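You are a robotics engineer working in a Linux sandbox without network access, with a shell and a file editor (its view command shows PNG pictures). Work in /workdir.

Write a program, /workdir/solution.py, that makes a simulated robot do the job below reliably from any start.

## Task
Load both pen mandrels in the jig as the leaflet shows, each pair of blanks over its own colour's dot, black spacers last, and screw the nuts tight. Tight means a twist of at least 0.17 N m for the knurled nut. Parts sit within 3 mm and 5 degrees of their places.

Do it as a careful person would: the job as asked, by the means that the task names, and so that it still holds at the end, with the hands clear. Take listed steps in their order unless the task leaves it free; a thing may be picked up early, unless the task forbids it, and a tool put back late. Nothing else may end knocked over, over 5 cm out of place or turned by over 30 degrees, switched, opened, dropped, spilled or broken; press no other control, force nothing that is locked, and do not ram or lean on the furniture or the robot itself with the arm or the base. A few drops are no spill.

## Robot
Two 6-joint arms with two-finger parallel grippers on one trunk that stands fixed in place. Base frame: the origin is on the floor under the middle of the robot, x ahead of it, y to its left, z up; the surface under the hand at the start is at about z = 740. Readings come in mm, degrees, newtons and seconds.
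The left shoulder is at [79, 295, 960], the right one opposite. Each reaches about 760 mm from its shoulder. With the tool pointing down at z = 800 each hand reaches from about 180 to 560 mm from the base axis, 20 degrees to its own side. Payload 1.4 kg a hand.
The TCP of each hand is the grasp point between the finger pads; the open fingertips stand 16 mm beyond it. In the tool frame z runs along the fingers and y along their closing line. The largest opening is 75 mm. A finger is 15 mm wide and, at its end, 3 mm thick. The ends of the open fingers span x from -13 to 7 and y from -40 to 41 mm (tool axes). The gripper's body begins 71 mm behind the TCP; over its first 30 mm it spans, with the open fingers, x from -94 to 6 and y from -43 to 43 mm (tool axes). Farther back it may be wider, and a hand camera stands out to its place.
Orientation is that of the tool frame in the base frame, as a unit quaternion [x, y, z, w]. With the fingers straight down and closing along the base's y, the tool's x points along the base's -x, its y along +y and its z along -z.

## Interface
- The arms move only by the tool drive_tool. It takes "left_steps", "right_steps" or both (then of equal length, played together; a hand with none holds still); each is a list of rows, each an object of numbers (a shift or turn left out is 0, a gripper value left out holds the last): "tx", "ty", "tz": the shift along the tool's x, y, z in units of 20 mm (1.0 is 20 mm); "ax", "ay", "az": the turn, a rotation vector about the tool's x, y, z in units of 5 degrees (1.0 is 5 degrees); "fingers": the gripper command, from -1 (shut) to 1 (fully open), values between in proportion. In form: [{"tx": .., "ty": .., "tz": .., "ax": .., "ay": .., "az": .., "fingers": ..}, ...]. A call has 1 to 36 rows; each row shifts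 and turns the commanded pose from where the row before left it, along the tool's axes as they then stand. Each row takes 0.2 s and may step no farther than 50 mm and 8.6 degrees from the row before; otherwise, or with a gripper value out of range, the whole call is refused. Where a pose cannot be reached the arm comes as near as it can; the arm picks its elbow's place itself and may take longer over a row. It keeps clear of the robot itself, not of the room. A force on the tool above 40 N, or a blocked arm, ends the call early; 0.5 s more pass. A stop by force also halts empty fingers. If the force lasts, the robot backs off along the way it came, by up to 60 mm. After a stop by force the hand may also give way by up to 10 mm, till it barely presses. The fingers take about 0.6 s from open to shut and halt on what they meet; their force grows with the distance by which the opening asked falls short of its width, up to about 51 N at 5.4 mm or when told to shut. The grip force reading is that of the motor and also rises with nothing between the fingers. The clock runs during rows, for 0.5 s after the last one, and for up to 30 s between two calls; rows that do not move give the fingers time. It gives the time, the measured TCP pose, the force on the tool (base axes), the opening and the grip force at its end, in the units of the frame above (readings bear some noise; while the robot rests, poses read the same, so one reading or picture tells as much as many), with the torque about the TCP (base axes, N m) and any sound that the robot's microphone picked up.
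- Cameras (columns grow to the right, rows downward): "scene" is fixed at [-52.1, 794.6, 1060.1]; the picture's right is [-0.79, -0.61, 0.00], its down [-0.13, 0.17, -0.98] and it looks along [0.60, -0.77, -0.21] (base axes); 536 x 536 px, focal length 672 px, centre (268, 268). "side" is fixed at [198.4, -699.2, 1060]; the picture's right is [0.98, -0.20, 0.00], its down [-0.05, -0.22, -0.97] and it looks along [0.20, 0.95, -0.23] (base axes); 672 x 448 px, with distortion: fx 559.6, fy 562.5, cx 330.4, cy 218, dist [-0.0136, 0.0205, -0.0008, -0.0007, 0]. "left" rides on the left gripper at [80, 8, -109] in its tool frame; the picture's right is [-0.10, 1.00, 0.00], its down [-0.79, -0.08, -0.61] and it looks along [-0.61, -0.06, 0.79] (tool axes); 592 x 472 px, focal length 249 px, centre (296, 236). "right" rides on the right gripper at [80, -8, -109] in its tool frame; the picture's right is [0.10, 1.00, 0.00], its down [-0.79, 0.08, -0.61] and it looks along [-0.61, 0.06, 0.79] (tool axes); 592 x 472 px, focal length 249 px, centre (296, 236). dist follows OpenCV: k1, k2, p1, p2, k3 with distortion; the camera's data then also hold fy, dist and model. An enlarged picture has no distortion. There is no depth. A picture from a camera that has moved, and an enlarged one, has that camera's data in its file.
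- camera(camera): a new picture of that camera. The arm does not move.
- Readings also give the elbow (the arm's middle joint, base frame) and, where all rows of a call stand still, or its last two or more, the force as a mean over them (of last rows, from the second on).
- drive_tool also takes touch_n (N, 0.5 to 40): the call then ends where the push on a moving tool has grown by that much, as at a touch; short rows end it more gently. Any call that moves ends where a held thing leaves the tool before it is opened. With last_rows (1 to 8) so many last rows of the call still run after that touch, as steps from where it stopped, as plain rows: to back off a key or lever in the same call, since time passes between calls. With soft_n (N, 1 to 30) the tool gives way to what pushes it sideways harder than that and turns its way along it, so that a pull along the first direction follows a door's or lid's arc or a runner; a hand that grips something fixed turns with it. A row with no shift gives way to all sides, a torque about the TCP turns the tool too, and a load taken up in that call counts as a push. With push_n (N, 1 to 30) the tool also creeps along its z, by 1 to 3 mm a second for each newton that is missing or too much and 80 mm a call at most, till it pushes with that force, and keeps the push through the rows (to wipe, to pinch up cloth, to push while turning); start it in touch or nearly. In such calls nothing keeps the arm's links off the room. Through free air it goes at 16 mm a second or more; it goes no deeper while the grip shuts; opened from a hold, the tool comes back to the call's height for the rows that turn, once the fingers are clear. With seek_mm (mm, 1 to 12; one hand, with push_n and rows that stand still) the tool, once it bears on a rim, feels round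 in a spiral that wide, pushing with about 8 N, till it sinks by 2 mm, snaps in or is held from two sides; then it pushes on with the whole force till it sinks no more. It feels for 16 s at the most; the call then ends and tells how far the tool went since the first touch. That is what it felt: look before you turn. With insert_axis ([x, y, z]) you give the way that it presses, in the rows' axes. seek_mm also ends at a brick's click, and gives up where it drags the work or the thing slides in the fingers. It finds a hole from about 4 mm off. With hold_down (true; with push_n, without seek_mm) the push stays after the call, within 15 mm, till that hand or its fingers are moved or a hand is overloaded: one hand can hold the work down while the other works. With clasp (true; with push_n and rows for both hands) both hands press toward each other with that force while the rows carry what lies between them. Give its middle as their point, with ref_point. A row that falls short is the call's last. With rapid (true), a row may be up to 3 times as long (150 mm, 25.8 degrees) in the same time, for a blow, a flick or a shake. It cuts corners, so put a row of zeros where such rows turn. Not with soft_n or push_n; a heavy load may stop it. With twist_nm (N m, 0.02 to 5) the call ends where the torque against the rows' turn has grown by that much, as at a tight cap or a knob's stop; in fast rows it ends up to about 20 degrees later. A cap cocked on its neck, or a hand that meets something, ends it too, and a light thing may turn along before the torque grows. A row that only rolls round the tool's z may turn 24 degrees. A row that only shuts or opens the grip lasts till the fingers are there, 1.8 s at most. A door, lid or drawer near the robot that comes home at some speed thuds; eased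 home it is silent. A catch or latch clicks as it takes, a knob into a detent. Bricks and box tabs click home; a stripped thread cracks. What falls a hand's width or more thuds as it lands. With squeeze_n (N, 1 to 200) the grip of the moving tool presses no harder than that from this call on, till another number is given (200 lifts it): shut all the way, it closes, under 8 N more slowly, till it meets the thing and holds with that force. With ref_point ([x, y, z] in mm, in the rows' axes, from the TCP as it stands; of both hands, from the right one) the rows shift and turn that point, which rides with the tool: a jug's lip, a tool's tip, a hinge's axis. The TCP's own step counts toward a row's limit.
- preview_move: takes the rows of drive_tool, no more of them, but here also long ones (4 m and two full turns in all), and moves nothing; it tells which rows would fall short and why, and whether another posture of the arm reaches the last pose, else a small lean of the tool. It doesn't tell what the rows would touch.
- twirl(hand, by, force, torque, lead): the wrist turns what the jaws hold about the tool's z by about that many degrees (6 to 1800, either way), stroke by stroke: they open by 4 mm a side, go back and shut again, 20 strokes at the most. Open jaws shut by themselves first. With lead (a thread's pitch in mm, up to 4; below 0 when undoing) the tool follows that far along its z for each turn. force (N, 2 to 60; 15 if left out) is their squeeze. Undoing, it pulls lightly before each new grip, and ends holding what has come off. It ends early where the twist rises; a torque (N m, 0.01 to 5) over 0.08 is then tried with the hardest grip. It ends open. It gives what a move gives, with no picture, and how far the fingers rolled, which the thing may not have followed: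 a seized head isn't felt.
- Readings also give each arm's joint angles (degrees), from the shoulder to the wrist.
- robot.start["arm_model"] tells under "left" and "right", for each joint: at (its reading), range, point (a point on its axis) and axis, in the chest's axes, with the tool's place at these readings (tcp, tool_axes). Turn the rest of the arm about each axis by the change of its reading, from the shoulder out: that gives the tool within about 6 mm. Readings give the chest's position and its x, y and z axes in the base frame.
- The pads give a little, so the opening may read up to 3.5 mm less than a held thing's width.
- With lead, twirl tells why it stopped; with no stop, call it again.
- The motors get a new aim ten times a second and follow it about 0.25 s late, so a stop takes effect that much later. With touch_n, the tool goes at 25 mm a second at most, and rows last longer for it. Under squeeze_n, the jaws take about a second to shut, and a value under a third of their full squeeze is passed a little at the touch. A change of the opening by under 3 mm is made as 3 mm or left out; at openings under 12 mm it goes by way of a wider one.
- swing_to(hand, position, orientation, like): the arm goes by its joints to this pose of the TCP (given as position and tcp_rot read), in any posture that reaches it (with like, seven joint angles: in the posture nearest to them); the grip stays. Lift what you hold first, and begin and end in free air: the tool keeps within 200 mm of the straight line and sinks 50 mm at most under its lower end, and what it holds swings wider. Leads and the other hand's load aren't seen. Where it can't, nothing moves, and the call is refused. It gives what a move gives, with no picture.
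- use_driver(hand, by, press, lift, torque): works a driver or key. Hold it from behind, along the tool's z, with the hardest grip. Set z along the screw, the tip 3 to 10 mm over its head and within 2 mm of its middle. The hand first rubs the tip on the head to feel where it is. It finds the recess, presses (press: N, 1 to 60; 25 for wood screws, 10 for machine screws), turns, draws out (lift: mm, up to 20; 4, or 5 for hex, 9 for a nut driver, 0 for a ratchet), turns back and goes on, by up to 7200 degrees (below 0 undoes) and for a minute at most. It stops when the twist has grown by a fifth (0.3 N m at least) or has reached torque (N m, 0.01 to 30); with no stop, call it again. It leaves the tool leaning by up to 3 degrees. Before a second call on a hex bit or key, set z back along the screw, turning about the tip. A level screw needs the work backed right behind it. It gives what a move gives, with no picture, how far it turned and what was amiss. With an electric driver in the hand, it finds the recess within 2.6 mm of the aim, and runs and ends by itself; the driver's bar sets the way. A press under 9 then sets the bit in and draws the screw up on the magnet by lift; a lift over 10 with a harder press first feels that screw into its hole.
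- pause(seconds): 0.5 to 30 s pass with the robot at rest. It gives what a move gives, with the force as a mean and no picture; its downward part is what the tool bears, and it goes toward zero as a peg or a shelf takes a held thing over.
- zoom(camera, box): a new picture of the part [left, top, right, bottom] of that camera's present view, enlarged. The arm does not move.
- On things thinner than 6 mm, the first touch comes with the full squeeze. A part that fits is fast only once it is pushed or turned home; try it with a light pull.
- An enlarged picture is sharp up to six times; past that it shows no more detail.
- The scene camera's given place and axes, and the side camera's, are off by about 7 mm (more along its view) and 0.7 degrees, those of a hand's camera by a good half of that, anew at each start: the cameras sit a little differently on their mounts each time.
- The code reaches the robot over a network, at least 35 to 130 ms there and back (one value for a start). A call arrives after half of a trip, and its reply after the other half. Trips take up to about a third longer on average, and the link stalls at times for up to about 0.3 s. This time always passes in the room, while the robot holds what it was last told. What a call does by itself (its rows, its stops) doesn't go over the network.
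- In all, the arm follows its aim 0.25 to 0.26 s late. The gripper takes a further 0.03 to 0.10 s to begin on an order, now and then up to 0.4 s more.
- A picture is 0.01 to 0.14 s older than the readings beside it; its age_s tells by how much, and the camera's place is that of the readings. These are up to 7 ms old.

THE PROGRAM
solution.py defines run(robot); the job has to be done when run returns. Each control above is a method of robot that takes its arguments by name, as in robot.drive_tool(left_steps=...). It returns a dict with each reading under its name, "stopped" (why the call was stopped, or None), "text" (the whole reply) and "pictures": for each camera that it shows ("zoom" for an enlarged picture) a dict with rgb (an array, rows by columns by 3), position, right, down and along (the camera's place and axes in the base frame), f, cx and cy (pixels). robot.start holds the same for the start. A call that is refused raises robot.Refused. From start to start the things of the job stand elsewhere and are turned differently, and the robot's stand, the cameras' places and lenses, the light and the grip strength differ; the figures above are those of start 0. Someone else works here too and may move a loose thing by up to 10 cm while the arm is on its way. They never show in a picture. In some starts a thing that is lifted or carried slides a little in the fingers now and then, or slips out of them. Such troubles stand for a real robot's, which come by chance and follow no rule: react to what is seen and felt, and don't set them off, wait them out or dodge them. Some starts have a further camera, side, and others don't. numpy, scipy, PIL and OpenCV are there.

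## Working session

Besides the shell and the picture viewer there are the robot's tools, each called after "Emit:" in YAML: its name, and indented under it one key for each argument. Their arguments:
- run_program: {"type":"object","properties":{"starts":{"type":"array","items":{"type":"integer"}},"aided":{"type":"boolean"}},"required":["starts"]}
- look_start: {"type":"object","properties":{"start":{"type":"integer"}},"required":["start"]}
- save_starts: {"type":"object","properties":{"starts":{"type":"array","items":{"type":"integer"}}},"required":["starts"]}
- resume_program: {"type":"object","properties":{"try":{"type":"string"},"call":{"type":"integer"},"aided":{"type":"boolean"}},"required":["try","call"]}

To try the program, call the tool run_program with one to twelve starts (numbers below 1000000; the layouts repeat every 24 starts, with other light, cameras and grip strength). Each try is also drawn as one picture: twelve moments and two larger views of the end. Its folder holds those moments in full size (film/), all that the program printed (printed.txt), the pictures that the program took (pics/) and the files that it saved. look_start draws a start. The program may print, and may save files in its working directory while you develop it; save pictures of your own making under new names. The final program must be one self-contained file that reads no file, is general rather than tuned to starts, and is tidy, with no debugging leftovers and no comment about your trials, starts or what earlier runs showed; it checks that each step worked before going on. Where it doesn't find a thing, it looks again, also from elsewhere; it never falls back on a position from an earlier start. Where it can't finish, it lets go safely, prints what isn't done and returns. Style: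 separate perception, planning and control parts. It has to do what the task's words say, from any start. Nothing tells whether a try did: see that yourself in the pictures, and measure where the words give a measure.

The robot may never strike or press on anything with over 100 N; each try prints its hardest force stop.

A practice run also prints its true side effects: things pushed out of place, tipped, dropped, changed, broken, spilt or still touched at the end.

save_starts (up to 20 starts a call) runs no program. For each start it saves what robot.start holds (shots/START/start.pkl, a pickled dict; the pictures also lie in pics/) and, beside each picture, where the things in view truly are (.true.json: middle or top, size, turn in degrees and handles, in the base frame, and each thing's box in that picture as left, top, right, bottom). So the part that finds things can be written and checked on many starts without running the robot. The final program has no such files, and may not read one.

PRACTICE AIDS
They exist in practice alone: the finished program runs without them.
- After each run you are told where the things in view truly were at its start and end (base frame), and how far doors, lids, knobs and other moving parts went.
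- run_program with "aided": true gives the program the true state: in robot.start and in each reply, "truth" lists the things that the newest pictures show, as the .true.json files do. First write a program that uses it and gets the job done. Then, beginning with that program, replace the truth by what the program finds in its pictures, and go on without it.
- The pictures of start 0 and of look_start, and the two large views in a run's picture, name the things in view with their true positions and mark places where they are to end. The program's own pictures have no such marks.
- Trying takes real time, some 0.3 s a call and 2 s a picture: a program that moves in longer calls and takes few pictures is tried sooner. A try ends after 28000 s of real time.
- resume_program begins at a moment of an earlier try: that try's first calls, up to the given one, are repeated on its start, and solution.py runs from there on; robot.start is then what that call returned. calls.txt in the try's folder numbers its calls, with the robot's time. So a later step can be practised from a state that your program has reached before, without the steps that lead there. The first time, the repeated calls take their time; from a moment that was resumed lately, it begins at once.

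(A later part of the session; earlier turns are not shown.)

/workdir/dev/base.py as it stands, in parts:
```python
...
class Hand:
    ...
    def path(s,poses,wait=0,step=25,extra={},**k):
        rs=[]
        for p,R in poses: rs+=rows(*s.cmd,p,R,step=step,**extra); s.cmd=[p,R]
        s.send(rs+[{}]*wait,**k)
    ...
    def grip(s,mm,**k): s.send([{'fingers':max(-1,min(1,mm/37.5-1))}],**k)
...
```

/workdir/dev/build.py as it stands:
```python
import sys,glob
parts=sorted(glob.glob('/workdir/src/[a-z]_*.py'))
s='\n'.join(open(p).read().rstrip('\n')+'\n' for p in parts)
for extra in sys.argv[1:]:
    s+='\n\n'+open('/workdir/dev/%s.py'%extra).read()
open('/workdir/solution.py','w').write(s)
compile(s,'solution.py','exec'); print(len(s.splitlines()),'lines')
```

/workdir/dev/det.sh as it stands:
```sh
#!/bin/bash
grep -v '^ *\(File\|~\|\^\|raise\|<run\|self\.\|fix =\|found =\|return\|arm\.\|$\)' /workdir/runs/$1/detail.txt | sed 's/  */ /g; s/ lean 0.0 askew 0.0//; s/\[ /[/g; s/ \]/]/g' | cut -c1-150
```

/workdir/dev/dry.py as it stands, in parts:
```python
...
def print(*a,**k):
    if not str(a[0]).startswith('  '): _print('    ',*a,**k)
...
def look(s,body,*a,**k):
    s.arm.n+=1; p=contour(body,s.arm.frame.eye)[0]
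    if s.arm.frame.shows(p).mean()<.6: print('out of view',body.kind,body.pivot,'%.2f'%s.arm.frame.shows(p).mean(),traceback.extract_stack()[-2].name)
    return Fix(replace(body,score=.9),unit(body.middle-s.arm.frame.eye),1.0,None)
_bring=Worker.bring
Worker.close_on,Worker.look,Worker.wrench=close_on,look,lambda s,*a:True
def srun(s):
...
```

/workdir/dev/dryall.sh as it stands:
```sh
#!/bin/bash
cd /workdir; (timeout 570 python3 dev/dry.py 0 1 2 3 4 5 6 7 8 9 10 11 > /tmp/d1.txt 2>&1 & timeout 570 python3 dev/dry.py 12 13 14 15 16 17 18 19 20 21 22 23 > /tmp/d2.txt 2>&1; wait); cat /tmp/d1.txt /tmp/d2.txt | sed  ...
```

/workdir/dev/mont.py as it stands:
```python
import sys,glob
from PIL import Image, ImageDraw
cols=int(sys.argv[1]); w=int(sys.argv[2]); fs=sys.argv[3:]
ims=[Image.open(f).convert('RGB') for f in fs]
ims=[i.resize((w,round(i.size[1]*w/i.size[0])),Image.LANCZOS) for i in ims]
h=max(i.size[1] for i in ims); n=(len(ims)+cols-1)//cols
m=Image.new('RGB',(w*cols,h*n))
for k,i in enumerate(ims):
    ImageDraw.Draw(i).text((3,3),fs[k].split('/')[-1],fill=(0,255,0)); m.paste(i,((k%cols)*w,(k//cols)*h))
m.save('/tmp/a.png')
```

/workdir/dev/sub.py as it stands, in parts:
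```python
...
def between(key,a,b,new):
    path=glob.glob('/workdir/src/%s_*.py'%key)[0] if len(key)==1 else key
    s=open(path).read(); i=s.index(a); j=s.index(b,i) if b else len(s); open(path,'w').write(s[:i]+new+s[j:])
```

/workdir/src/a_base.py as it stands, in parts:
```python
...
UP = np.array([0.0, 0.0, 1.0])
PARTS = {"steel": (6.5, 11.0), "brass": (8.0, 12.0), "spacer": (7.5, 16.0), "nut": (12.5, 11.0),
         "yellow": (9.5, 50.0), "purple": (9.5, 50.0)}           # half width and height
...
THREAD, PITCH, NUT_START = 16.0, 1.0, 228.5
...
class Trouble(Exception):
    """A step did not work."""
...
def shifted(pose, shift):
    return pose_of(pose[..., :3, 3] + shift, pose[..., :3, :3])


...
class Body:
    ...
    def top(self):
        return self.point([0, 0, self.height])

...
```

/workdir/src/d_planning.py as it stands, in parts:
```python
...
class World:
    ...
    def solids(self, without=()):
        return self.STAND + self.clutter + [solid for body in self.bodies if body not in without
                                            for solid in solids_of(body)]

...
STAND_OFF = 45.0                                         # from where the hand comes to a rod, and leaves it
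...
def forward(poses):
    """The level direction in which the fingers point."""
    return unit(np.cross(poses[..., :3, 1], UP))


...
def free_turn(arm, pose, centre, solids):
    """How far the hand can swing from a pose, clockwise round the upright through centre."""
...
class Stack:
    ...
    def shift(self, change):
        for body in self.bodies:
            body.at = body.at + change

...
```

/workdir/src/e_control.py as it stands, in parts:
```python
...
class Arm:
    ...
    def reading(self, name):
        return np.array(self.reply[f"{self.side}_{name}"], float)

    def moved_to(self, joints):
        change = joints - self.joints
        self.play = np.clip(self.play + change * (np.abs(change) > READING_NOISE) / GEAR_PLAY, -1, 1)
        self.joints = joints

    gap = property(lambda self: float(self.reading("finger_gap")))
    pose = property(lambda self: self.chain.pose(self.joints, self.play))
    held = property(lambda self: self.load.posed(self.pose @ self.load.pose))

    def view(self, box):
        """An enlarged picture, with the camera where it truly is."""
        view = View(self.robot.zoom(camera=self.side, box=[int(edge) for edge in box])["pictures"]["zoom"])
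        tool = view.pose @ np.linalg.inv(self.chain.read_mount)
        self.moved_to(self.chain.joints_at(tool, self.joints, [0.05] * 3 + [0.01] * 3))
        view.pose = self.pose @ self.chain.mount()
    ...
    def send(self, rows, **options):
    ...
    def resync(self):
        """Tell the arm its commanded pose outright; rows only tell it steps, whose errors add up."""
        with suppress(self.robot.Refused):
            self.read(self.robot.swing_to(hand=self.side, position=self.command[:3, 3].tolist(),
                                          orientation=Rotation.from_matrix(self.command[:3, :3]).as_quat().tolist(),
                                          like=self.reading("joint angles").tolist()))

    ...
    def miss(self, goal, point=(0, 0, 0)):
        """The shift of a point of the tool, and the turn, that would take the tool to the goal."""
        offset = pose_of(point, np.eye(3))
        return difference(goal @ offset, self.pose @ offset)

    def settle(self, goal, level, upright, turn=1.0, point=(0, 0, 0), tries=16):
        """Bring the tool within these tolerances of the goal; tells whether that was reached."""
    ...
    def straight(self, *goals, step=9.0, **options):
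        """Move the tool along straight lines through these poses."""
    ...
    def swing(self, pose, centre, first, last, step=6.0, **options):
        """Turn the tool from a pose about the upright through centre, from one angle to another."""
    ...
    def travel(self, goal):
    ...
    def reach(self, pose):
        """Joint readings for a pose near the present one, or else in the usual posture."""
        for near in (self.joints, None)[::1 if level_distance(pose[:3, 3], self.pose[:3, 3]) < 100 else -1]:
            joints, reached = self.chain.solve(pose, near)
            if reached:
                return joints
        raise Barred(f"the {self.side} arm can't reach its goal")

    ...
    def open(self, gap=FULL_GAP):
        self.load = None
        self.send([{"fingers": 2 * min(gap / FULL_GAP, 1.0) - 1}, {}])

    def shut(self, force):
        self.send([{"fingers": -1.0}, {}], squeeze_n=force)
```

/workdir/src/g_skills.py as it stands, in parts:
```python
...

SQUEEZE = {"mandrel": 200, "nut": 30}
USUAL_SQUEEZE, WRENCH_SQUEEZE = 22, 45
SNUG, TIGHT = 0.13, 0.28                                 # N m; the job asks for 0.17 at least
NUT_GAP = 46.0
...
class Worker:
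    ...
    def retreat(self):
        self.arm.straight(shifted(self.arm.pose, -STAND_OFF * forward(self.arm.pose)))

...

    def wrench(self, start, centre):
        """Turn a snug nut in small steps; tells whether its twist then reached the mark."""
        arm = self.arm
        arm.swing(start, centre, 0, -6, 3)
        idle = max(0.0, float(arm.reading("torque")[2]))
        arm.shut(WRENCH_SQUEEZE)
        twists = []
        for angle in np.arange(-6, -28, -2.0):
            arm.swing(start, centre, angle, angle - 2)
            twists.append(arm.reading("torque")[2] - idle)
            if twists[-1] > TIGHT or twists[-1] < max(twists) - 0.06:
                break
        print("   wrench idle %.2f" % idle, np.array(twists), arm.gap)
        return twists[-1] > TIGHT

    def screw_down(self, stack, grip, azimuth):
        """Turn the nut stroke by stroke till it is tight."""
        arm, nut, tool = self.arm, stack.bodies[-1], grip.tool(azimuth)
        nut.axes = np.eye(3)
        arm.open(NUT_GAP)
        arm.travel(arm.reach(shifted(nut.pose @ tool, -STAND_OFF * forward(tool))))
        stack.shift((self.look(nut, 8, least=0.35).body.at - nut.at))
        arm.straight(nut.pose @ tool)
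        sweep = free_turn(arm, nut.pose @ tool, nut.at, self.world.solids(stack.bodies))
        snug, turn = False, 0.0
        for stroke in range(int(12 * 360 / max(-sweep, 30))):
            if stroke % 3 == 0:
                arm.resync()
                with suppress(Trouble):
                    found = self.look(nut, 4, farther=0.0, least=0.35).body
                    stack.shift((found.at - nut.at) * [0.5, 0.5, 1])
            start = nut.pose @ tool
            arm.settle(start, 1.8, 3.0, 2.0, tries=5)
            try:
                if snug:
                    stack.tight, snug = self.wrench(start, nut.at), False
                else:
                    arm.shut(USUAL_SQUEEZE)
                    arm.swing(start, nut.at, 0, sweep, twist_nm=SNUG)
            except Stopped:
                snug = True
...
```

```bash
cd /workdir; dev/det.sh 035_start1 | grep -v '^ \(load\|pick\|apart\|lowered\)' | cut -c1-130; for s in 2 3 5; do echo == $s; dev/det.sh 035_start$s | grep -B2 -A1 'wrench\|Setback\|Trying' | cut -c1-140; done
```

```text
 > mandrel [487. 245.] l tilt 62 az 160.0 340.0 cost 5.1 purple call 71 see 0 t 168
 > mandrel [558. 249.] l tilt 62 az 190.0 310.0 cost 5.6 yellow call 105 see 7 t 240
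 > steel [300. -65.] r tilt 45 az 50.0 30.0 cost 4.9 yellow call 138 see 14 t 298
 engage -0.4 [0.12 -0.4 -6.93] [-0.3 0.3 0.1 0.2 -0.1]
 seated 0.64 [-0.77 -0.99 2.77] yaw -20
 > steel [401. -117.] l tilt 45 az 310.0 330.0 cost 5.1 purple call 180 see 25 t 370
 engage -0.4 [-0.94 -0.54 -8.98] [-0.6 0.2 -0.4 0.4]
 seated 0.63 [0.62 1.2 2.48] yaw 20
 > yellow [403. 52.] r tilt 48 az 0.0 0.0 cost 5.4 yellow call 213 see 35 t 423
 engage -0.4 [-0.46 1.5 -7.48] [1.8 2.5 -1.5 -0.7]
 seated 0.80 [-1.09 1.33 2.08] yaw 1
 > purple [386. 216.] l tilt 48 az 270.0 0.0 cost 5.8 purple call 247 see 45 t 482
 engage -0.4 [0.92 -0.17 -10.32] [-0.3 0.2]
 seated 0.85 [0.22 -0.69 2.03] yaw -0
 > brass [401. -48.] r tilt 45 az 40.0 30.0 cost 4.9 yellow call 278 see 54 t 540
 !1 take take take_part look call 286 see 55 gap [32.8, 27.7]
Setback: the brass is not seen where it should be.
 review 6 [('yellow', array([438., -157.])), ('spacer', array([437., -264.])), ('nut', array([429., -213.])), ('spacer', array([38
 > brass [409. 32.] l tilt 45 az 320.0 330.0 cost 4.9 purple call 310 see 55 t 615
 engage -0.4 [0.85 0.08 -9.82] [-0.2 0.1]
 seated 0.69 [-0.2 -0.72 1.61] yaw 10
 > brass [339. -156.] r tilt 45 az 30.0 30.0 cost 5.1 yellow call 333 see 63 t 653
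 engage -0.4 [0.03 -0.08 -7.9] [-0.3 -0.3 0.1 0.1]
 seated 0.59 [0.4 1.43 1.77] yaw -0
 > yellow [438. -157.] r tilt 48 az 0.0 0.0 cost 5.5 yellow call 374 see 74 t 717
 engage -0.4 [0.42 -0.12 -10.28] [3. -0.4 -0.5]
 seated 0.96 [0.55 -0.49 1.62] yaw 0
 > purple [589. 8.] r tilt 52 az 0.0 0.0 cost 10.1 purple call 405 see 84 t 759
 engage -0.4 [0.2 0.66 -11.25] [0.2 0.8 -0.5]
 seated 0.96 [1.56 -0.26 1.28] yaw 0
 > steel [391. 91.] l tilt 45 az 330.0 330.0 cost 4.9 purple call 443 see 94 t 821
 engage -0.4 [0.71 0.38 -8.65] [-0.5 0.3 0.3 -0.1]
 seated 0.54 [0.85 -0.26 1.34] yaw 0
 > steel [572. -31.] r tilt 45 az 90.0 30.0 cost 6.9 yellow call 487 see 106 t 889
 engage -0.4 [-0.06 -0.26 -10.15] [-0.5 0.1 0.2 0.3 -0.1]
 seated 0.60 [0.75 -0.96 1.01] yaw 30
 > spacer [381. -189.] r tilt 45 az 20.0 30.0 cost 4.9 yellow call 526 see 118 t 950
 engage -0.4 [0.05 0.07 -11.97] [-0.5 0.1 0.2]
 seated 0.71 [0.05 -0.58 1.88] yaw 10
 > spacer [437. -264.] r tilt 45 az 10.0 40.0 cost 5.3 purple call 560 see 128 t 995
 engage -0.4 [0.29 -0.45 -12.86] [0.3 -0. 0.1 0.1 -0.1]
 seated 0.75 [-0.81 1.02 1.43] yaw 30
 > nut [429. -213.] r tilt 45 az 10.0 90.0 cost 5.0 yellow call 598 see 140 t 1046
 engage -0.4 [0.66 -0.38 -11.16] [5.3 -4.6 0.4 -0.4]
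 seated 0.71 [-0.47 1.69 0.38] yaw -10
 > screw r 45 90.0 call 636 see 150 t 1111
 stroke 0 -129 22.7 0.07 
 stroke 1 -129 22.7 0.02 
 stroke 2 -129 23.8 0.11 
 stroke 3 -129 24.1 0.02 
 stroke 4 -129 24.1 0.04 
 stroke 5 -129 24.1 0.08 
 stroke 6 -129 22.7 0.08 
 stroke 7 -129 23.0 0.07 
 stroke 8 -129 23.0 0.07 
 stroke 9 -129 23.8 0.1 
 stroke 10 -129 24.1 0.07 
 stroke 11 -129 24.1 0.06 
 stroke 12 -129 23.8 0.1 
 stroke 13 -129 22.7 0.09 
 stroke 14 -129 23.0 0.07 
 stroke 15 -129 23.4 0.07 
 stroke 16 -51 24.1 0.0 snug
 wrench idle 0.05 [0.12 0.14 0.14 0.14 0.18 0.19 0.23 0.22 0.25 0.3] 23.8
 stroke 17 -25 23.8 0.35 
 > nut [274. -289.] l tilt 45 az 290.0 20.0 cost 7.2 purple call 754 see 157 t 1444
 engage -0.4 [1.64 -1.84 1.25] [4.6 -0.8 -0.3]
 engage -1.5 [1.27 -0.31 0.03] [-1.4 0.8]
 engage -0.4 [0.46 -0.88 -8.71] [0.2 1.3 -0.5 -0.3]
 seated 0.69 [1.06 0.35 0.15] yaw 0
 > screw l 45 30.0 call 811 see 174 t 1535
 stroke 0 -126 24.1 0.06 
 stroke 1 -126 24.5 0.05 
 stroke 2 -127 22.7 0.05 
 stroke 3 -126 23.0 0.01 
 stroke 4 -126 24.1 0.03 
 stroke 5 -126 24.5 0.04 
 stroke 6 -126 23.8 0.06 
 stroke 7 -126 22.7 0.02 
 stroke 8 -126 23.4 0.09 
 stroke 9 -126 24.1 0.02 
 stroke 10 -126 24.1 0.05 
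 stroke 11 -126 22.7 0.05 
 stroke 12 -126 23.0 0.07 
 stroke 13 -126 23.8 0.07 
 stroke 14 -126 24.5 0.04 
 stroke 15 -126 23.8 0.06 
 stroke 16 -103 22.7 0.02 snug
 wrench idle 0.03 [-0.01 0.06 0.03 0.13 0.16 0.18 0.15 0.24 0.26 0.28 0.27] 22.3
 stroke 17 -27 22.3 0.3 
 stroke 18 -2 24.1 0.05 snug
 wrench idle 0.06 [-0.02 0.15 0.13 0.12 0.1 0.01] 23.4
 stroke 19 -18 23.4 0.07 
 stroke 20 -2 24.1 -0.01 snug
 wrench idle 0.03 [0.02 0.18 0.21 0.15 0.16 0.06] 23.4
 stroke 21 -18 23.4 0.09 
 stroke 22 -2 24.1 0.04 snug
 wrench idle 0.04 [0.01 0.07 0.19 0.16 0.13 0.08] 23.4
 stroke 23 -18 23.4 0.12 
 stroke 24 -2 24.1 0.06 snug
 wrench idle 0.02 [0.07 0.25 0.26 0.22 0.17] 23.8
 stroke 25 -15 23.8 0.19 
 stroke 26 -2 24.1 0.0 snug
 wrench idle 0.05 [-0.03 0.2 0.22 0.3] 23.8
 stroke 27 -13 23.8 0.35 
Both mandrels are loaded and their nuts are tight.
calls 998 t 1956 real 979 [8, 8] [np.True_, np.True_]
== 2
 load [0.4 -0.1 -0.9] [0. -0. -0.1] 0.69
 !1 take take take_part lift call 531 see 128 gap [29.7, 23.1]
Setback: the steel slid in the fingers.
 > steel [579. -13.] r tilt 45 az 60.0 50.0 cost 6.1 purple call 534 see 128 t 881
--
 stroke 13 -144 24.2 0.05 
 stroke 14 -91 24.2 -0.01 snug
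 wrench idle 0.02 [0.11 0.18 0.22 0.17 0.21 0.24 0.2 0.3] 23.8
 stroke 15 -21 23.8 0.32 
--
 stroke 14 -141 22.7 0.07 
 stroke 15 -16 22.9 0.02 snug
 wrench idle 0.01 [0.07 0.06 0.01] 23.1
 stroke 16 -12 23.1 0.02 
 stroke 17 -19 22.7 0.05 snug
 wrench idle 0.05 [0. 0.07 0.08 0.1 0.06 0.01] 22.9
 stroke 18 -18 22.9 0.06 
 stroke 19 -26 22.7 0.04 snug
 wrench idle 0.02 [0.01 0.05 0.2 0.21 0.18 0.21 0.12] 23.5
 stroke 20 -19 23.5 0.14 
 stroke 21 -1 24.2 0.04 snug
 wrench idle 0.00 [0.09 0.26 0.28 0.3] 24.0
 stroke 22 -13 24.0 0.3 
== 3
 > nut [431. -211.] r tilt 45 az 20.0 80.0 cost 5.2 yellow call 606 see 152 t 1031
 !1 take take take_part look call 610 see 153 gap [27.4, 37.5]
Setback: the nut is not seen where it should be.
 review 6 [('nut', array([389., -178.])), ('nut', array([315., -230.]))]
--
 stroke 14 -135 22.8 0.04 
 stroke 15 -60 22.8 0.03 snug
 wrench idle 0.03 [0.09 -0.01] 23.0
 stroke 16 -10 23.0 0.02 
 stroke 17 -16 22.5 -0.02 snug
 wrench idle 0.03 [0.05 0.14 0.14 0.16 0.08] 23.0
 stroke 18 -16 23.0 0.11 
 stroke 19 -2 24.2 0.04 snug
 wrench idle 0.02 [0.01 0.15 0.15 0.15 0.13 0.12 -0.01] 23.0
 stroke 20 -20 23.0 0.01 
 stroke 21 -1 24.2 0.04 snug
 wrench idle 0.01 [0.06 0.22 0.22 0.23 0.24 0.23 0.21 0.11] 23.2
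 stroke 22 -22 23.2 0.12 
 stroke 23 -2 24.2 0.02 snug
 wrench idle 0.01 [0.06 0.23 0.34] 23.7
 stroke 24 -11 23.7 0.35 
--
 load [0.1 -0.5 0.4] [-0.1 -0.1 0.] 0.67
 load [0. -0. -0.] [-0. -0. 0.] 0.66
Trying again: the mandrel is not seen where it should be.
 load [-0.5 -0.1 0.1] [-0. 0. 0.1] 0.64
--
 stroke 15 -132 23.9 0.09 
 stroke 16 -30 22.8 0.03 snug
 wrench idle 0.03 [0.07 0.16 0.19 0.18 0.16 0.2 0.22 0.23 0.24 0.28 0.25] 23.9
 stroke 17 -27 23.9 0.28 
 stroke 18 -7 22.8 0.04 snug
 wrench idle 0.03 [0.05 0.07 0.28 0.32] 22.5
 stroke 19 -13 22.5 0.35 
== 5
 load [4.1 0.4 -31.2] [0.4 -0.9 0.1] 0.60
 !1 take take take_mandrel lift call 116 see 12 gap [17.4, 75.0]
Setback: the mandrel slid in the fingers.
 > mandrel [551. 197.] l tilt 57 az 340.0 340.0 cost 6.8 yellow call 119 see 12 t 241
--
 stroke 14 -138 22.9 0.05 
 stroke 15 -61 22.9 0.01 snug
 wrench idle 0.07 [-0.07 -0.03 -0.02 -0.02 0.08 0.06 0.08 0.14 0.12 0.15 0.16] 22.7
 stroke 16 -27 22.7 0.23 
 stroke 17 -2 24.2 0.05 snug
 wrench idle 0.06 [-0.01 0.09 0.18 0.18 0.19 0.19 0.04] 23.5
 stroke 18 -20 23.5 0.1 
 stroke 19 -2 24.2 0.06 snug
 wrench idle 0.03 [0.03 0.24 0.2 0.2 0.2 0.19 0.21 0.1] 23.8
 stroke 20 -21 23.8 0.13 
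 stroke 21 -1 24.0 0.05 snug
 wrench idle 0.05 [0.06 0.22 0.17 0.18 0.2 0.23 0.24 0.22 0.18 0.1] 23.8
 stroke 22 -25 23.8 0.15 
 stroke 23 -1 23.3 0.01 snug
 wrench idle 0.03 [0.23 0.33] 23.5
 stroke 24 -9 23.5 0.36 
--
 stroke 14 -132 22.9 0.08 
 stroke 15 -97 22.9 0.08 snug
 wrench idle 0.02 [0.04 0.2 0.23 0.24 0.26 0.28 0.29] 22.4
 stroke 16 -19 22.4 0.31 
```

View /workdir/runs/035_start1/film.png

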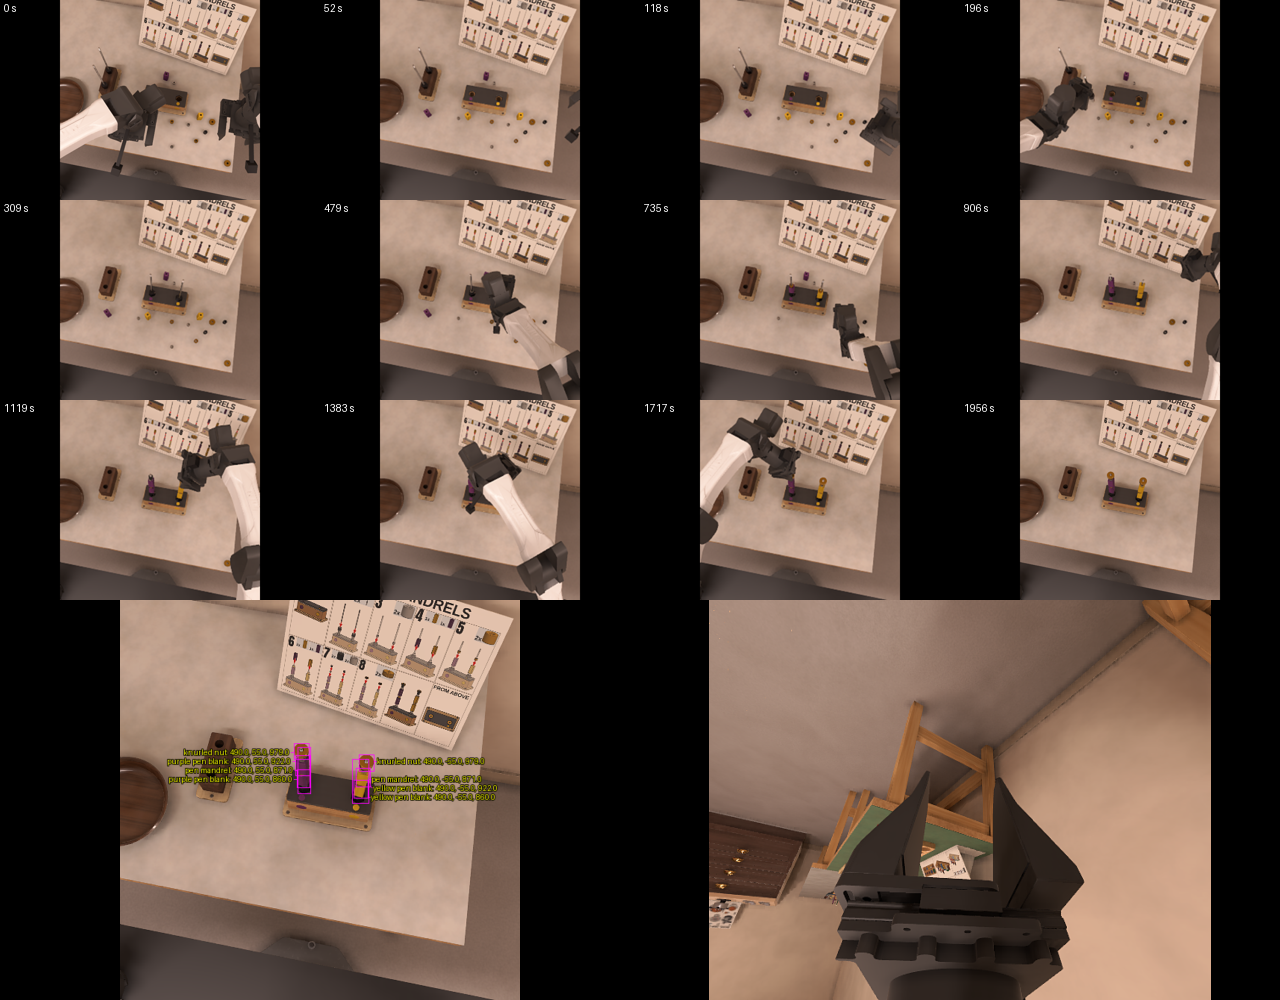

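```bash
cd /workdir; grep -n "squeeze_n': 45" runs/035_start5/readings.txt | cut -c1-40; awk '$1>=733 && $1<=800' runs/035_start5/readings.txt | sed 's/  */ /g; s/drive //' | cut -c1-130 | head -70
```

```text
560:792 1424.3 drive r n2 {'squeeze_n': 
581:814 1453.4 drive r n2 {'squeeze_n': 
598:831 1477.3 drive r n2 {'squeeze_n': 
616:850 1502.2 drive r n2 {'squeeze_n': 
636:871 1530.2 drive r n2 {'squeeze_n': 
759:1012 1909.4 drive r n2 {'squeeze_n':
733 1236.8 r n27 {'twist_nm': 0.13} p[484.6 -95.4 986.8] F[-4. -4. 1.] T[ 0.03 -0.01 0.04] gap 22.9 g 18 
734 1238.4 r n2 p[485. -96.3 987.4] F[-0. 0. 0.] T[0.02 0.01 0.02] gap 45.8 g 0 
735 1243.1 r n21 p[ 490.3 -106.6 990.4] F[-4. 0. -2.] T[-0.06 -0.05 -0.05] gap 45.8 g 0 
736 1243.9 swing r n0 p[ 490.7 -106.5 990.5] F[-4. 0. -2.] T[-0.08 -0.06 -0.02] gap 45.8 g 0 
738 1246.5 r n2 {'squeeze_n': 22} p[ 491.7 -106.8 990.8] F[-4. 0. 0.] T[-0.04 -0.04 -0.03] gap 22.9 g 18 
739 1254.9 r n27 {'twist_nm': 0.13} p[484.9 -96.6 987.8] F[-3. -3. 1.] T[ 0. -0.03 0.04] gap 22.9 g 18 
740 1256.5 r n2 p[485.6 -97.5 988.2] F[1. 1. 0.] T[-0.02 0.04 0.02] gap 45.8 g 0 
741 1261.2 r n21 p[ 491.3 -106.6 989.1] F[-4. -1. -2.] T[-0.09 -0.05 -0.02] gap 45.8 g 0 
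742 1263.8 r n2 {'squeeze_n': 22} p[ 491.3 -106.3 990.8] F[-4. 0. 0.] T[ 0. -0.04 -0.02] gap 22.9 g 18 
743 1271.7 r n27 {'twist_nm': 0.13} p[485.2 -97.3 987.6] F[-3. -3. 0.] T[-0.01 0.02 0.04] gap 22.9 g 17 
744 1273.3 r n2 p[485.6 -97.9 988.3] F[1. 2. 1.] T[-0.03 0. -0.02] gap 45.8 g 0 
745 1278.0 r n21 p[ 490.4 -106.3 989.5] F[-5. -0. -2.] T[-0.04 -0.04 -0.03] gap 45.8 g 0 
746 1279.4 r n4 {'rapid': True} p[ 490.4 -106.6 989.6] F[-0. -0. -0.] T[ 0.01 -0.02 -0.04] gap 45.8 g 0 
747 1282.0 r n2 {'squeeze_n': 22} p[ 490.3 -106.2 989.8] F[-0. -1. 0.] T[0.03 0. 0.01] gap 22.9 g 18 
748 1289.5 r n27 {'twist_nm': 0.13} p[484.3 -95.9 985.9] F[-3. -4. -1.] T[ 0.02 -0.02 0.08] gap 22.9 g 18 
749 1291.1 r n2 p[485.1 -96.2 986.7] F[0. 2. 1.] T[-0.01 -0.01 -0.04] gap 45.8 g 0 
750 1295.8 r n21 p[ 490.7 -106.5 988.1] F[-4. 0. -2.] T[-0.03 -0.04 -0.04] gap 45.8 g 0 
751 1296.6 swing r n0 p[ 492. -106.3 989.4] F[-5. 0. -1.] T[-0.05 -0.01 -0.04] gap 45.8 g 0 
753 1299.3 r n2 {'squeeze_n': 22} p[ 491.8 -106.6 990.1] F[-1. -0. -0.] T[-0.08 0.02 -0.04] gap 22.9 g 18 
754 1308.4 r n27 {'twist_nm': 0.13} p[485.3 -96.7 986.9] F[-4. -4. -0.] T[0.01 0. 0.03] gap 22.9 g 19 
755 1310.0 r n2 p[485.7 -97.5 987.6] F[1. 2. 1.] T[0.04 0.03 0. ] gap 45.8 g 0 
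756 1314.8 r n21 p[ 490.7 -107. 988.8] F[-5. -1. -2.] T[-0.05 0.01 -0.04] gap 45.8 g 0 
757 1316.1 r n4 {'rapid': True} p[ 490.6 -107. 990.1] F[-0. -0. -1.] T[ 0.05 0.01 -0.01] gap 45.8 g 0 
758 1318.7 r n2 {'squeeze_n': 22} p[ 490.6 -106.9 990.2] F[ 0. 0. -1.] T[0.01 0.02 0.02] gap 23.1 g 18 
759 1326.3 r n27 {'twist_nm': 0.13} p[484.4 -96.3 986.3] F[-3. -4. 0.] T[ 0.04 -0.03 0.08] gap 22.9 g 18 
760 1327.9 r n2 p[484.9 -96.5 986.9] F[1. 1. 2.] T[-0.02 0.05 -0.01] gap 45.8 g 0 
761 1332.7 r n21 p[ 490.5 -106. 989.2] F[-5. 0. -1.] T[ 0. -0.02 -0.03] gap 45.8 g 0 
762 1334.0 r n4 {'rapid': True} p[ 490.8 -106.5 989.2] F[-1. 0. -1.] T[ 0.02 -0.04 0.02] gap 45.8 g 0 
763 1336.6 r n2 {'squeeze_n': 22} p[ 490.6 -106. 989.4] F[-1. -0. -0.] T[0.02 0. 0.04] gap 22.9 g 18 
764 1344.6 r n27 {'twist_nm': 0.13} p[484.9 -96.6 985.5] F[-2. -2. 0.] T[-0.02 0. 0.07] gap 22.9 g 18 
765 1346.2 r n2 p[485.1 -96.3 985.5] F[-2. -1. 0.] T[0.04 0.03 0.03] gap 45.8 g 0 
766 1350.9 r n21 p[ 490.9 -106.4 987.5] F[-5. 1. -2.] T[-0.01 -0.03 -0.02] gap 45.8 g 0 
767 1351.7 swing r n0 p[ 491.4 -106.5 988.8] F[-4. -0. -2.] T[-0.02 0.02 -0.06] gap 45.8 g 0 
769 1354.4 r n2 {'squeeze_n': 22} p[ 492.1 -106.7 989.4] F[-0. 0. 2.] T[-0.08 0. -0.03] gap 22.9 g 18 
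770 1364.3 r n27 {'twist_nm': 0.13} p[484.7 -97.3 986. ] F[-1. -3. 1.] T[0.02 0.07 0.06] gap 22.9 g 18 
771 1365.5 r n2 p[485.3 -96.3 985.5] F[-3. -3. -2.] T[0.05 0.05 0.02] gap 45.8 g 0 
772 1370.2 r n21 p[ 490.8 -106.5 987.8] F[-4. -1. -1.] T[-0.02 -0.07 -0.03] gap 45.8 g 0 
773 1371.6 r n4 {'rapid': True} p[ 491. -106.9 988.3] F[ 0. 0. -0.] T[0.04 0.02 0. ] gap 45.8 g 0 
774 1374.4 r n2 {'squeeze_n': 22} p[ 490.7 -106.4 988.2] F[ 0. -0. 0.] T[ 0.02 0.03 -0.01] gap 22.9 g 18 
775 1380.7 r n27 {'twist_nm': 0.13} p[485. -96.2 984.5] F[-2. -4. 0.] T[0.05 0.01 0.06] gap 22.9 g 18 
776 1381.9 r n2 p[485.2 -96. 984.6] F[-2. -2. -1.] T[0.05 0.03 0. ] gap 45.8 g 0 
777 1386.6 r n21 p[ 490.8 -106.8 987.7] F[-5. -0. -1.] T[-0.04 0.01 -0.02] gap 45.8 g 0 
778 1388.0 r n4 {'rapid': True} p[ 490.8 -107. 988.1] F[1. 0. 1.] T[-0.02 -0.01 0.02] gap 45.8 g 0 
779 1390.5 r n2 {'squeeze_n': 22} p[ 490.7 -106.8 988.1] F[ 0. 1. -0.] T[0.05 0. 0.01] gap 22.9 g 17 
780 1400.1 r n27 {'twist_nm': 0.13} p[483.8 -96.2 984.3] F[-3. -3. -0.] T[0.01 0. 0.05] gap 22.9 g 18 
781 1401.7 r n2 p[484.4 -97.1 984.9] F[0. 1. 0.] T[-0.01 0.02 -0.02] gap 45.8 g 0 
782 1406.5 r n21 p[ 489.9 -106.7 986.5] F[-5. 0. -2.] T[-0.04 -0.06 -0.01] gap 45.8 g 0 
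783 1407.2 swing r n0 p[ 490.6 -106.9 987.5] F[-4. 0. -1.] T[-0.01 0.02 -0.03] gap 45.8 g 0 
785 1409.9 r n2 {'squeeze_n': 22} p[ 491.7 -106.7 988. ] F[-4. 1. -0.] T[-0.02 -0.06 -0.01] gap 22.9 g 18 
786 1414.8 r n27 {'twist_nm': 0.13} p[ 486.1 -103. 992.2] F[-2. -0. 0.] T[-0.02 0.05 -0.1 ] gap 22.9 g 18 stopped in row 12 (right
787 1415.5 swing r n0 p[ 485.9 -102.6 992.1] F[0. 0. 1.] T[0. 0.04 0.01] gap 22.9 g 18 
788 1416.7 r n2 p[ 485.8 -102.5 992.1] F[-0. -0. 0.] T[ 0.02 0.02 -0.02] gap 45.8 g 0 
789 1419.4 r n11 p[ 491.3 -106.7 987.1] F[-4. -0. -2.] T[-0.06 -0.06 -0.04] gap 45.8 g 0 
790 1420.8 r n4 {'rapid': True} p[ 491.3 -107. 987.2] F[-0. -0. -1.] T[0.03 0.05 0.04] gap 45.8 g 0 
791 1422.6 r n6 p[ 490.1 -105.2 987.2] F[5. 0. 1.] T[0.02 0.04 0.07] gap 45.8 g 0 
792 1424.3 r n2 {'squeeze_n': 45} p[ 490.2 -105.5 987.5] F[ 3. 0. -0.] T[0.04 0.02 0.01] gap 23.3 g 41 
793 1425.7 r n4 p[ 490.4 -106.2 987.8] F[5. 0. 1.] T[0.04 0.05 0. ] gap 23.3 g 40 
794 1427.0 r n4 p[ 490.3 -106.5 988. ] F[ 4. -1. 0.] T[0.02 0.01 0.04] gap 22.7 g 36 
795 1428.4 r n4 p[ 490. -106.1 988.2] F[4. 1. 1.] T[0. 0.01 0.05] gap 22.7 g 36 
796 1429.7 r n4 p[ 489.7 -106.1 988.3] F[4. 0. 1.] T[0.03 0.04 0.05] gap 22.7 g 36 
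797 1431.1 r n4 p[ 489. -106. 988.1] F[4. 0. 1.] T[0.02 0. 0.15] gap 22.7 g 37 
798 1432.5 r n4 p[ 488.4 -105.9 988.6] F[4. 0. 1.] T[-0.01 0.01 0.13] gap 22.7 g 36 
799 1433.8 r n4 p[ 488.5 -105.9 988.7] F[ 4. -0. 0.] T[0.05 0.03 0.15] gap 22.7 g 36 
800 1435.2 r n4 p[ 487.7 -106.1 988.9] F[ 4. -0. 1.] T[0.07 0.04 0.21] gap 22.7 g 36 
```

```bash
cd /workdir; cat > /tmp/e.py <<'E'
import sys; sys.path.insert(0,'dev'); from sub import *
between('g',"    def wrench(self",None,'''    def wrench(self, start, centre):
        """Turn a snug nut in small steps; returns the greatest twist that two readings agreed on."""
        arm = self.arm
        arm.swing(start, centre, 0, -6, 3)
        idle = max(0.02, arm.twist)
        arm.shut(FULL_SQUEEZE)
        twists, gaps = [0.0], []
        for angle in np.arange(-6, -50, -2.0):
            arm.swing(start, centre, angle, angle - 2)
            twists.append(arm.twist - idle)
            gaps.append(arm.gap)
            if twists[-1] > TIGHT:
                arm.send([{}])
                twists[-1] = min(twists[-1], arm.twist - idle + 0.03)
            if twists[-1] > TIGHT or arm.gap < 2 * PARTS["nut"][0] - 4:
                break
        print("   wrench idle %.2f" % idle, np.array(twists), np.array(gaps))
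        return max(twists)

    def line_up(self, stack, tool, look):
        """Put the open fingers round the nut; returns the tool's pose."""
        arm, nut = self.arm, stack.bodies[-1]
        if look:
            arm.resync()
            with suppress(Unseen):
                stack.shift((self.look(nut, 4, farther=0.0, least=0.35).body.at - nut.at) * [0.5, 0.5, 1])
        arm.settle(nut.pose @ tool, 1.8, 3.0, 2.0, tries=5)
        return nut.pose @ tool

    def screw_down(self, stack, grip, azimuth):
        """Turn the nut stroke by stroke till it is snug, then wrench it tight."""
        arm, nut, tool = self.arm, stack.bodies[-1], grip.tool(azimuth)
        nut.axes = np.eye(3)
        arm.open(NUT_GAP)
        arm.travel(arm.reach(shifted(nut.pose @ tool, -STAND_OFF * forward(tool))))
        stack.shift(self.look(nut, 8, least=0.35).body.at - nut.at)
        arm.straight(nut.pose @ tool)
        sweep = free_turn(arm, nut.pose @ tool, nut.at, self.world.solids(stack.bodies))
        twist = 0.0
        for stroke in range(12 + int(8 * 360 / max(-sweep, 30))):
            start = self.line_up(stack, tool, twist > SNUG or stroke % 3 == 0)
            try:
                if twist >= SNUG:
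                    twist = self.wrench(start, nut.at)
                else:
                    arm.shut(USUAL_SQUEEZE)
                    arm.swing(start, nut.at, 0, sweep, twist_nm=SNUG)
            except Stopped:
                twist = SNUG
            angle = -arm.miss(start)[5]
            print("   stroke", stroke, "%.0f" % angle, arm.gap, "%.2f" % twist, "over spacer %.1f" % (nut.at[2] - stack.bodies[-2].top[2]))
            nut.at = nut.at + angle / 360 * PITCH * UP
            arm.open(NUT_GAP)
            arm.swing(start, nut.at, angle, 0, 8)
            if twist > TIGHT:
                stack.tight = True
                return self.retreat()
        raise Trouble("the nut does not get tight")
''')
sub('g','''SQUEEZE = {"mandrel": 200, "nut": 30}
USUAL_SQUEEZE, WRENCH_SQUEEZE = 22, 45''','''USUAL_SQUEEZE, FULL_SQUEEZE = 22, 200
SQUEEZE = {"mandrel": FULL_SQUEEZE, "nut": 30}''')
sub('e','''    pose = property(''','''    twist = property(lambda self: float(self.reading("torque")[2]))
    pose = property(''')
sub('dev/dry.py',"lambda s,*a:True","lambda s,*a:.3")
E
python3 /tmp/e.py; python3 dev/dry.py 0; dev/det.sh 035_start3 | grep -B12 -A3 'Trying' | cut -c1-140; for s in 1 2 3 5; do dev/det.sh 035_start$s | grep apart | awk '{printf "%s ",$2}'; echo; done; grep -h TEXT runs/035*/readings.txt | cut -c1-300 | head -3
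```

```text
0 [8, 8] [True, True] calls 510 t 1031 9s
 wrench idle 0.02 [0.01 0.15 0.15 0.15 0.13 0.12 -0.01] 23.0
 stroke 20 -20 23.0 0.01 
 stroke 21 -1 24.2 0.04 snug
 wrench idle 0.01 [0.06 0.22 0.22 0.23 0.24 0.23 0.21 0.11] 23.2
 stroke 22 -22 23.2 0.12 
 stroke 23 -2 24.2 0.02 snug
 wrench idle 0.01 [0.06 0.23 0.34] 23.7
 stroke 24 -11 23.7 0.35 
 > nut [315. -230.] l tilt 45 az 300.0 10.0 cost 6.6 purple call 907 see 196 t 1617
 pick [-0.61 -0.68 1.25]
 load [0.1 -0.5 0.4] [-0.1 -0.1 0.] 0.67
 load [0. -0. -0.] [-0. -0. 0.] 0.66
Trying again: the mandrel is not seen where it should be.
 load [-0.5 -0.1 0.1] [-0. 0. 0.1] 0.64
 engage -0.4 [0.16 -0.05 -8.78] [3. -2.5 0.6 -0.5]
 seated 0.71 [0.47 -0.44 0.4] yaw -20
0.3 1.1 0.4 1.0 0.3 0.3 0.9 0.1 0.8 1.4 1.0 0.8 
0.4 1.0 0.5 0.3 0.4 0.9 0.9 0.5 1.3 0.0 0.3 0.6 
1.1 0.6 0.9 0.5 0.5 0.8 0.3 0.6 2.1 0.9 0.6 0.2 
1.1 0.6 0.5 2.7 0.2 0.5 1.3 0.5 0.5 0.4 0.6 1.0 
```

```bash
cd /workdir; python3 dev/build.py hooks x_full; python3 dev/mont.py 4 444 runs/035_start3/see_{201,202,203,204,205,206,207,208}.jpg; grep -h "real" runs/035_start1/printed.txt
```

```text
2649 lines
calls 998 t 1956 real 979 [8, 8] [np.True_, np.True_]
```

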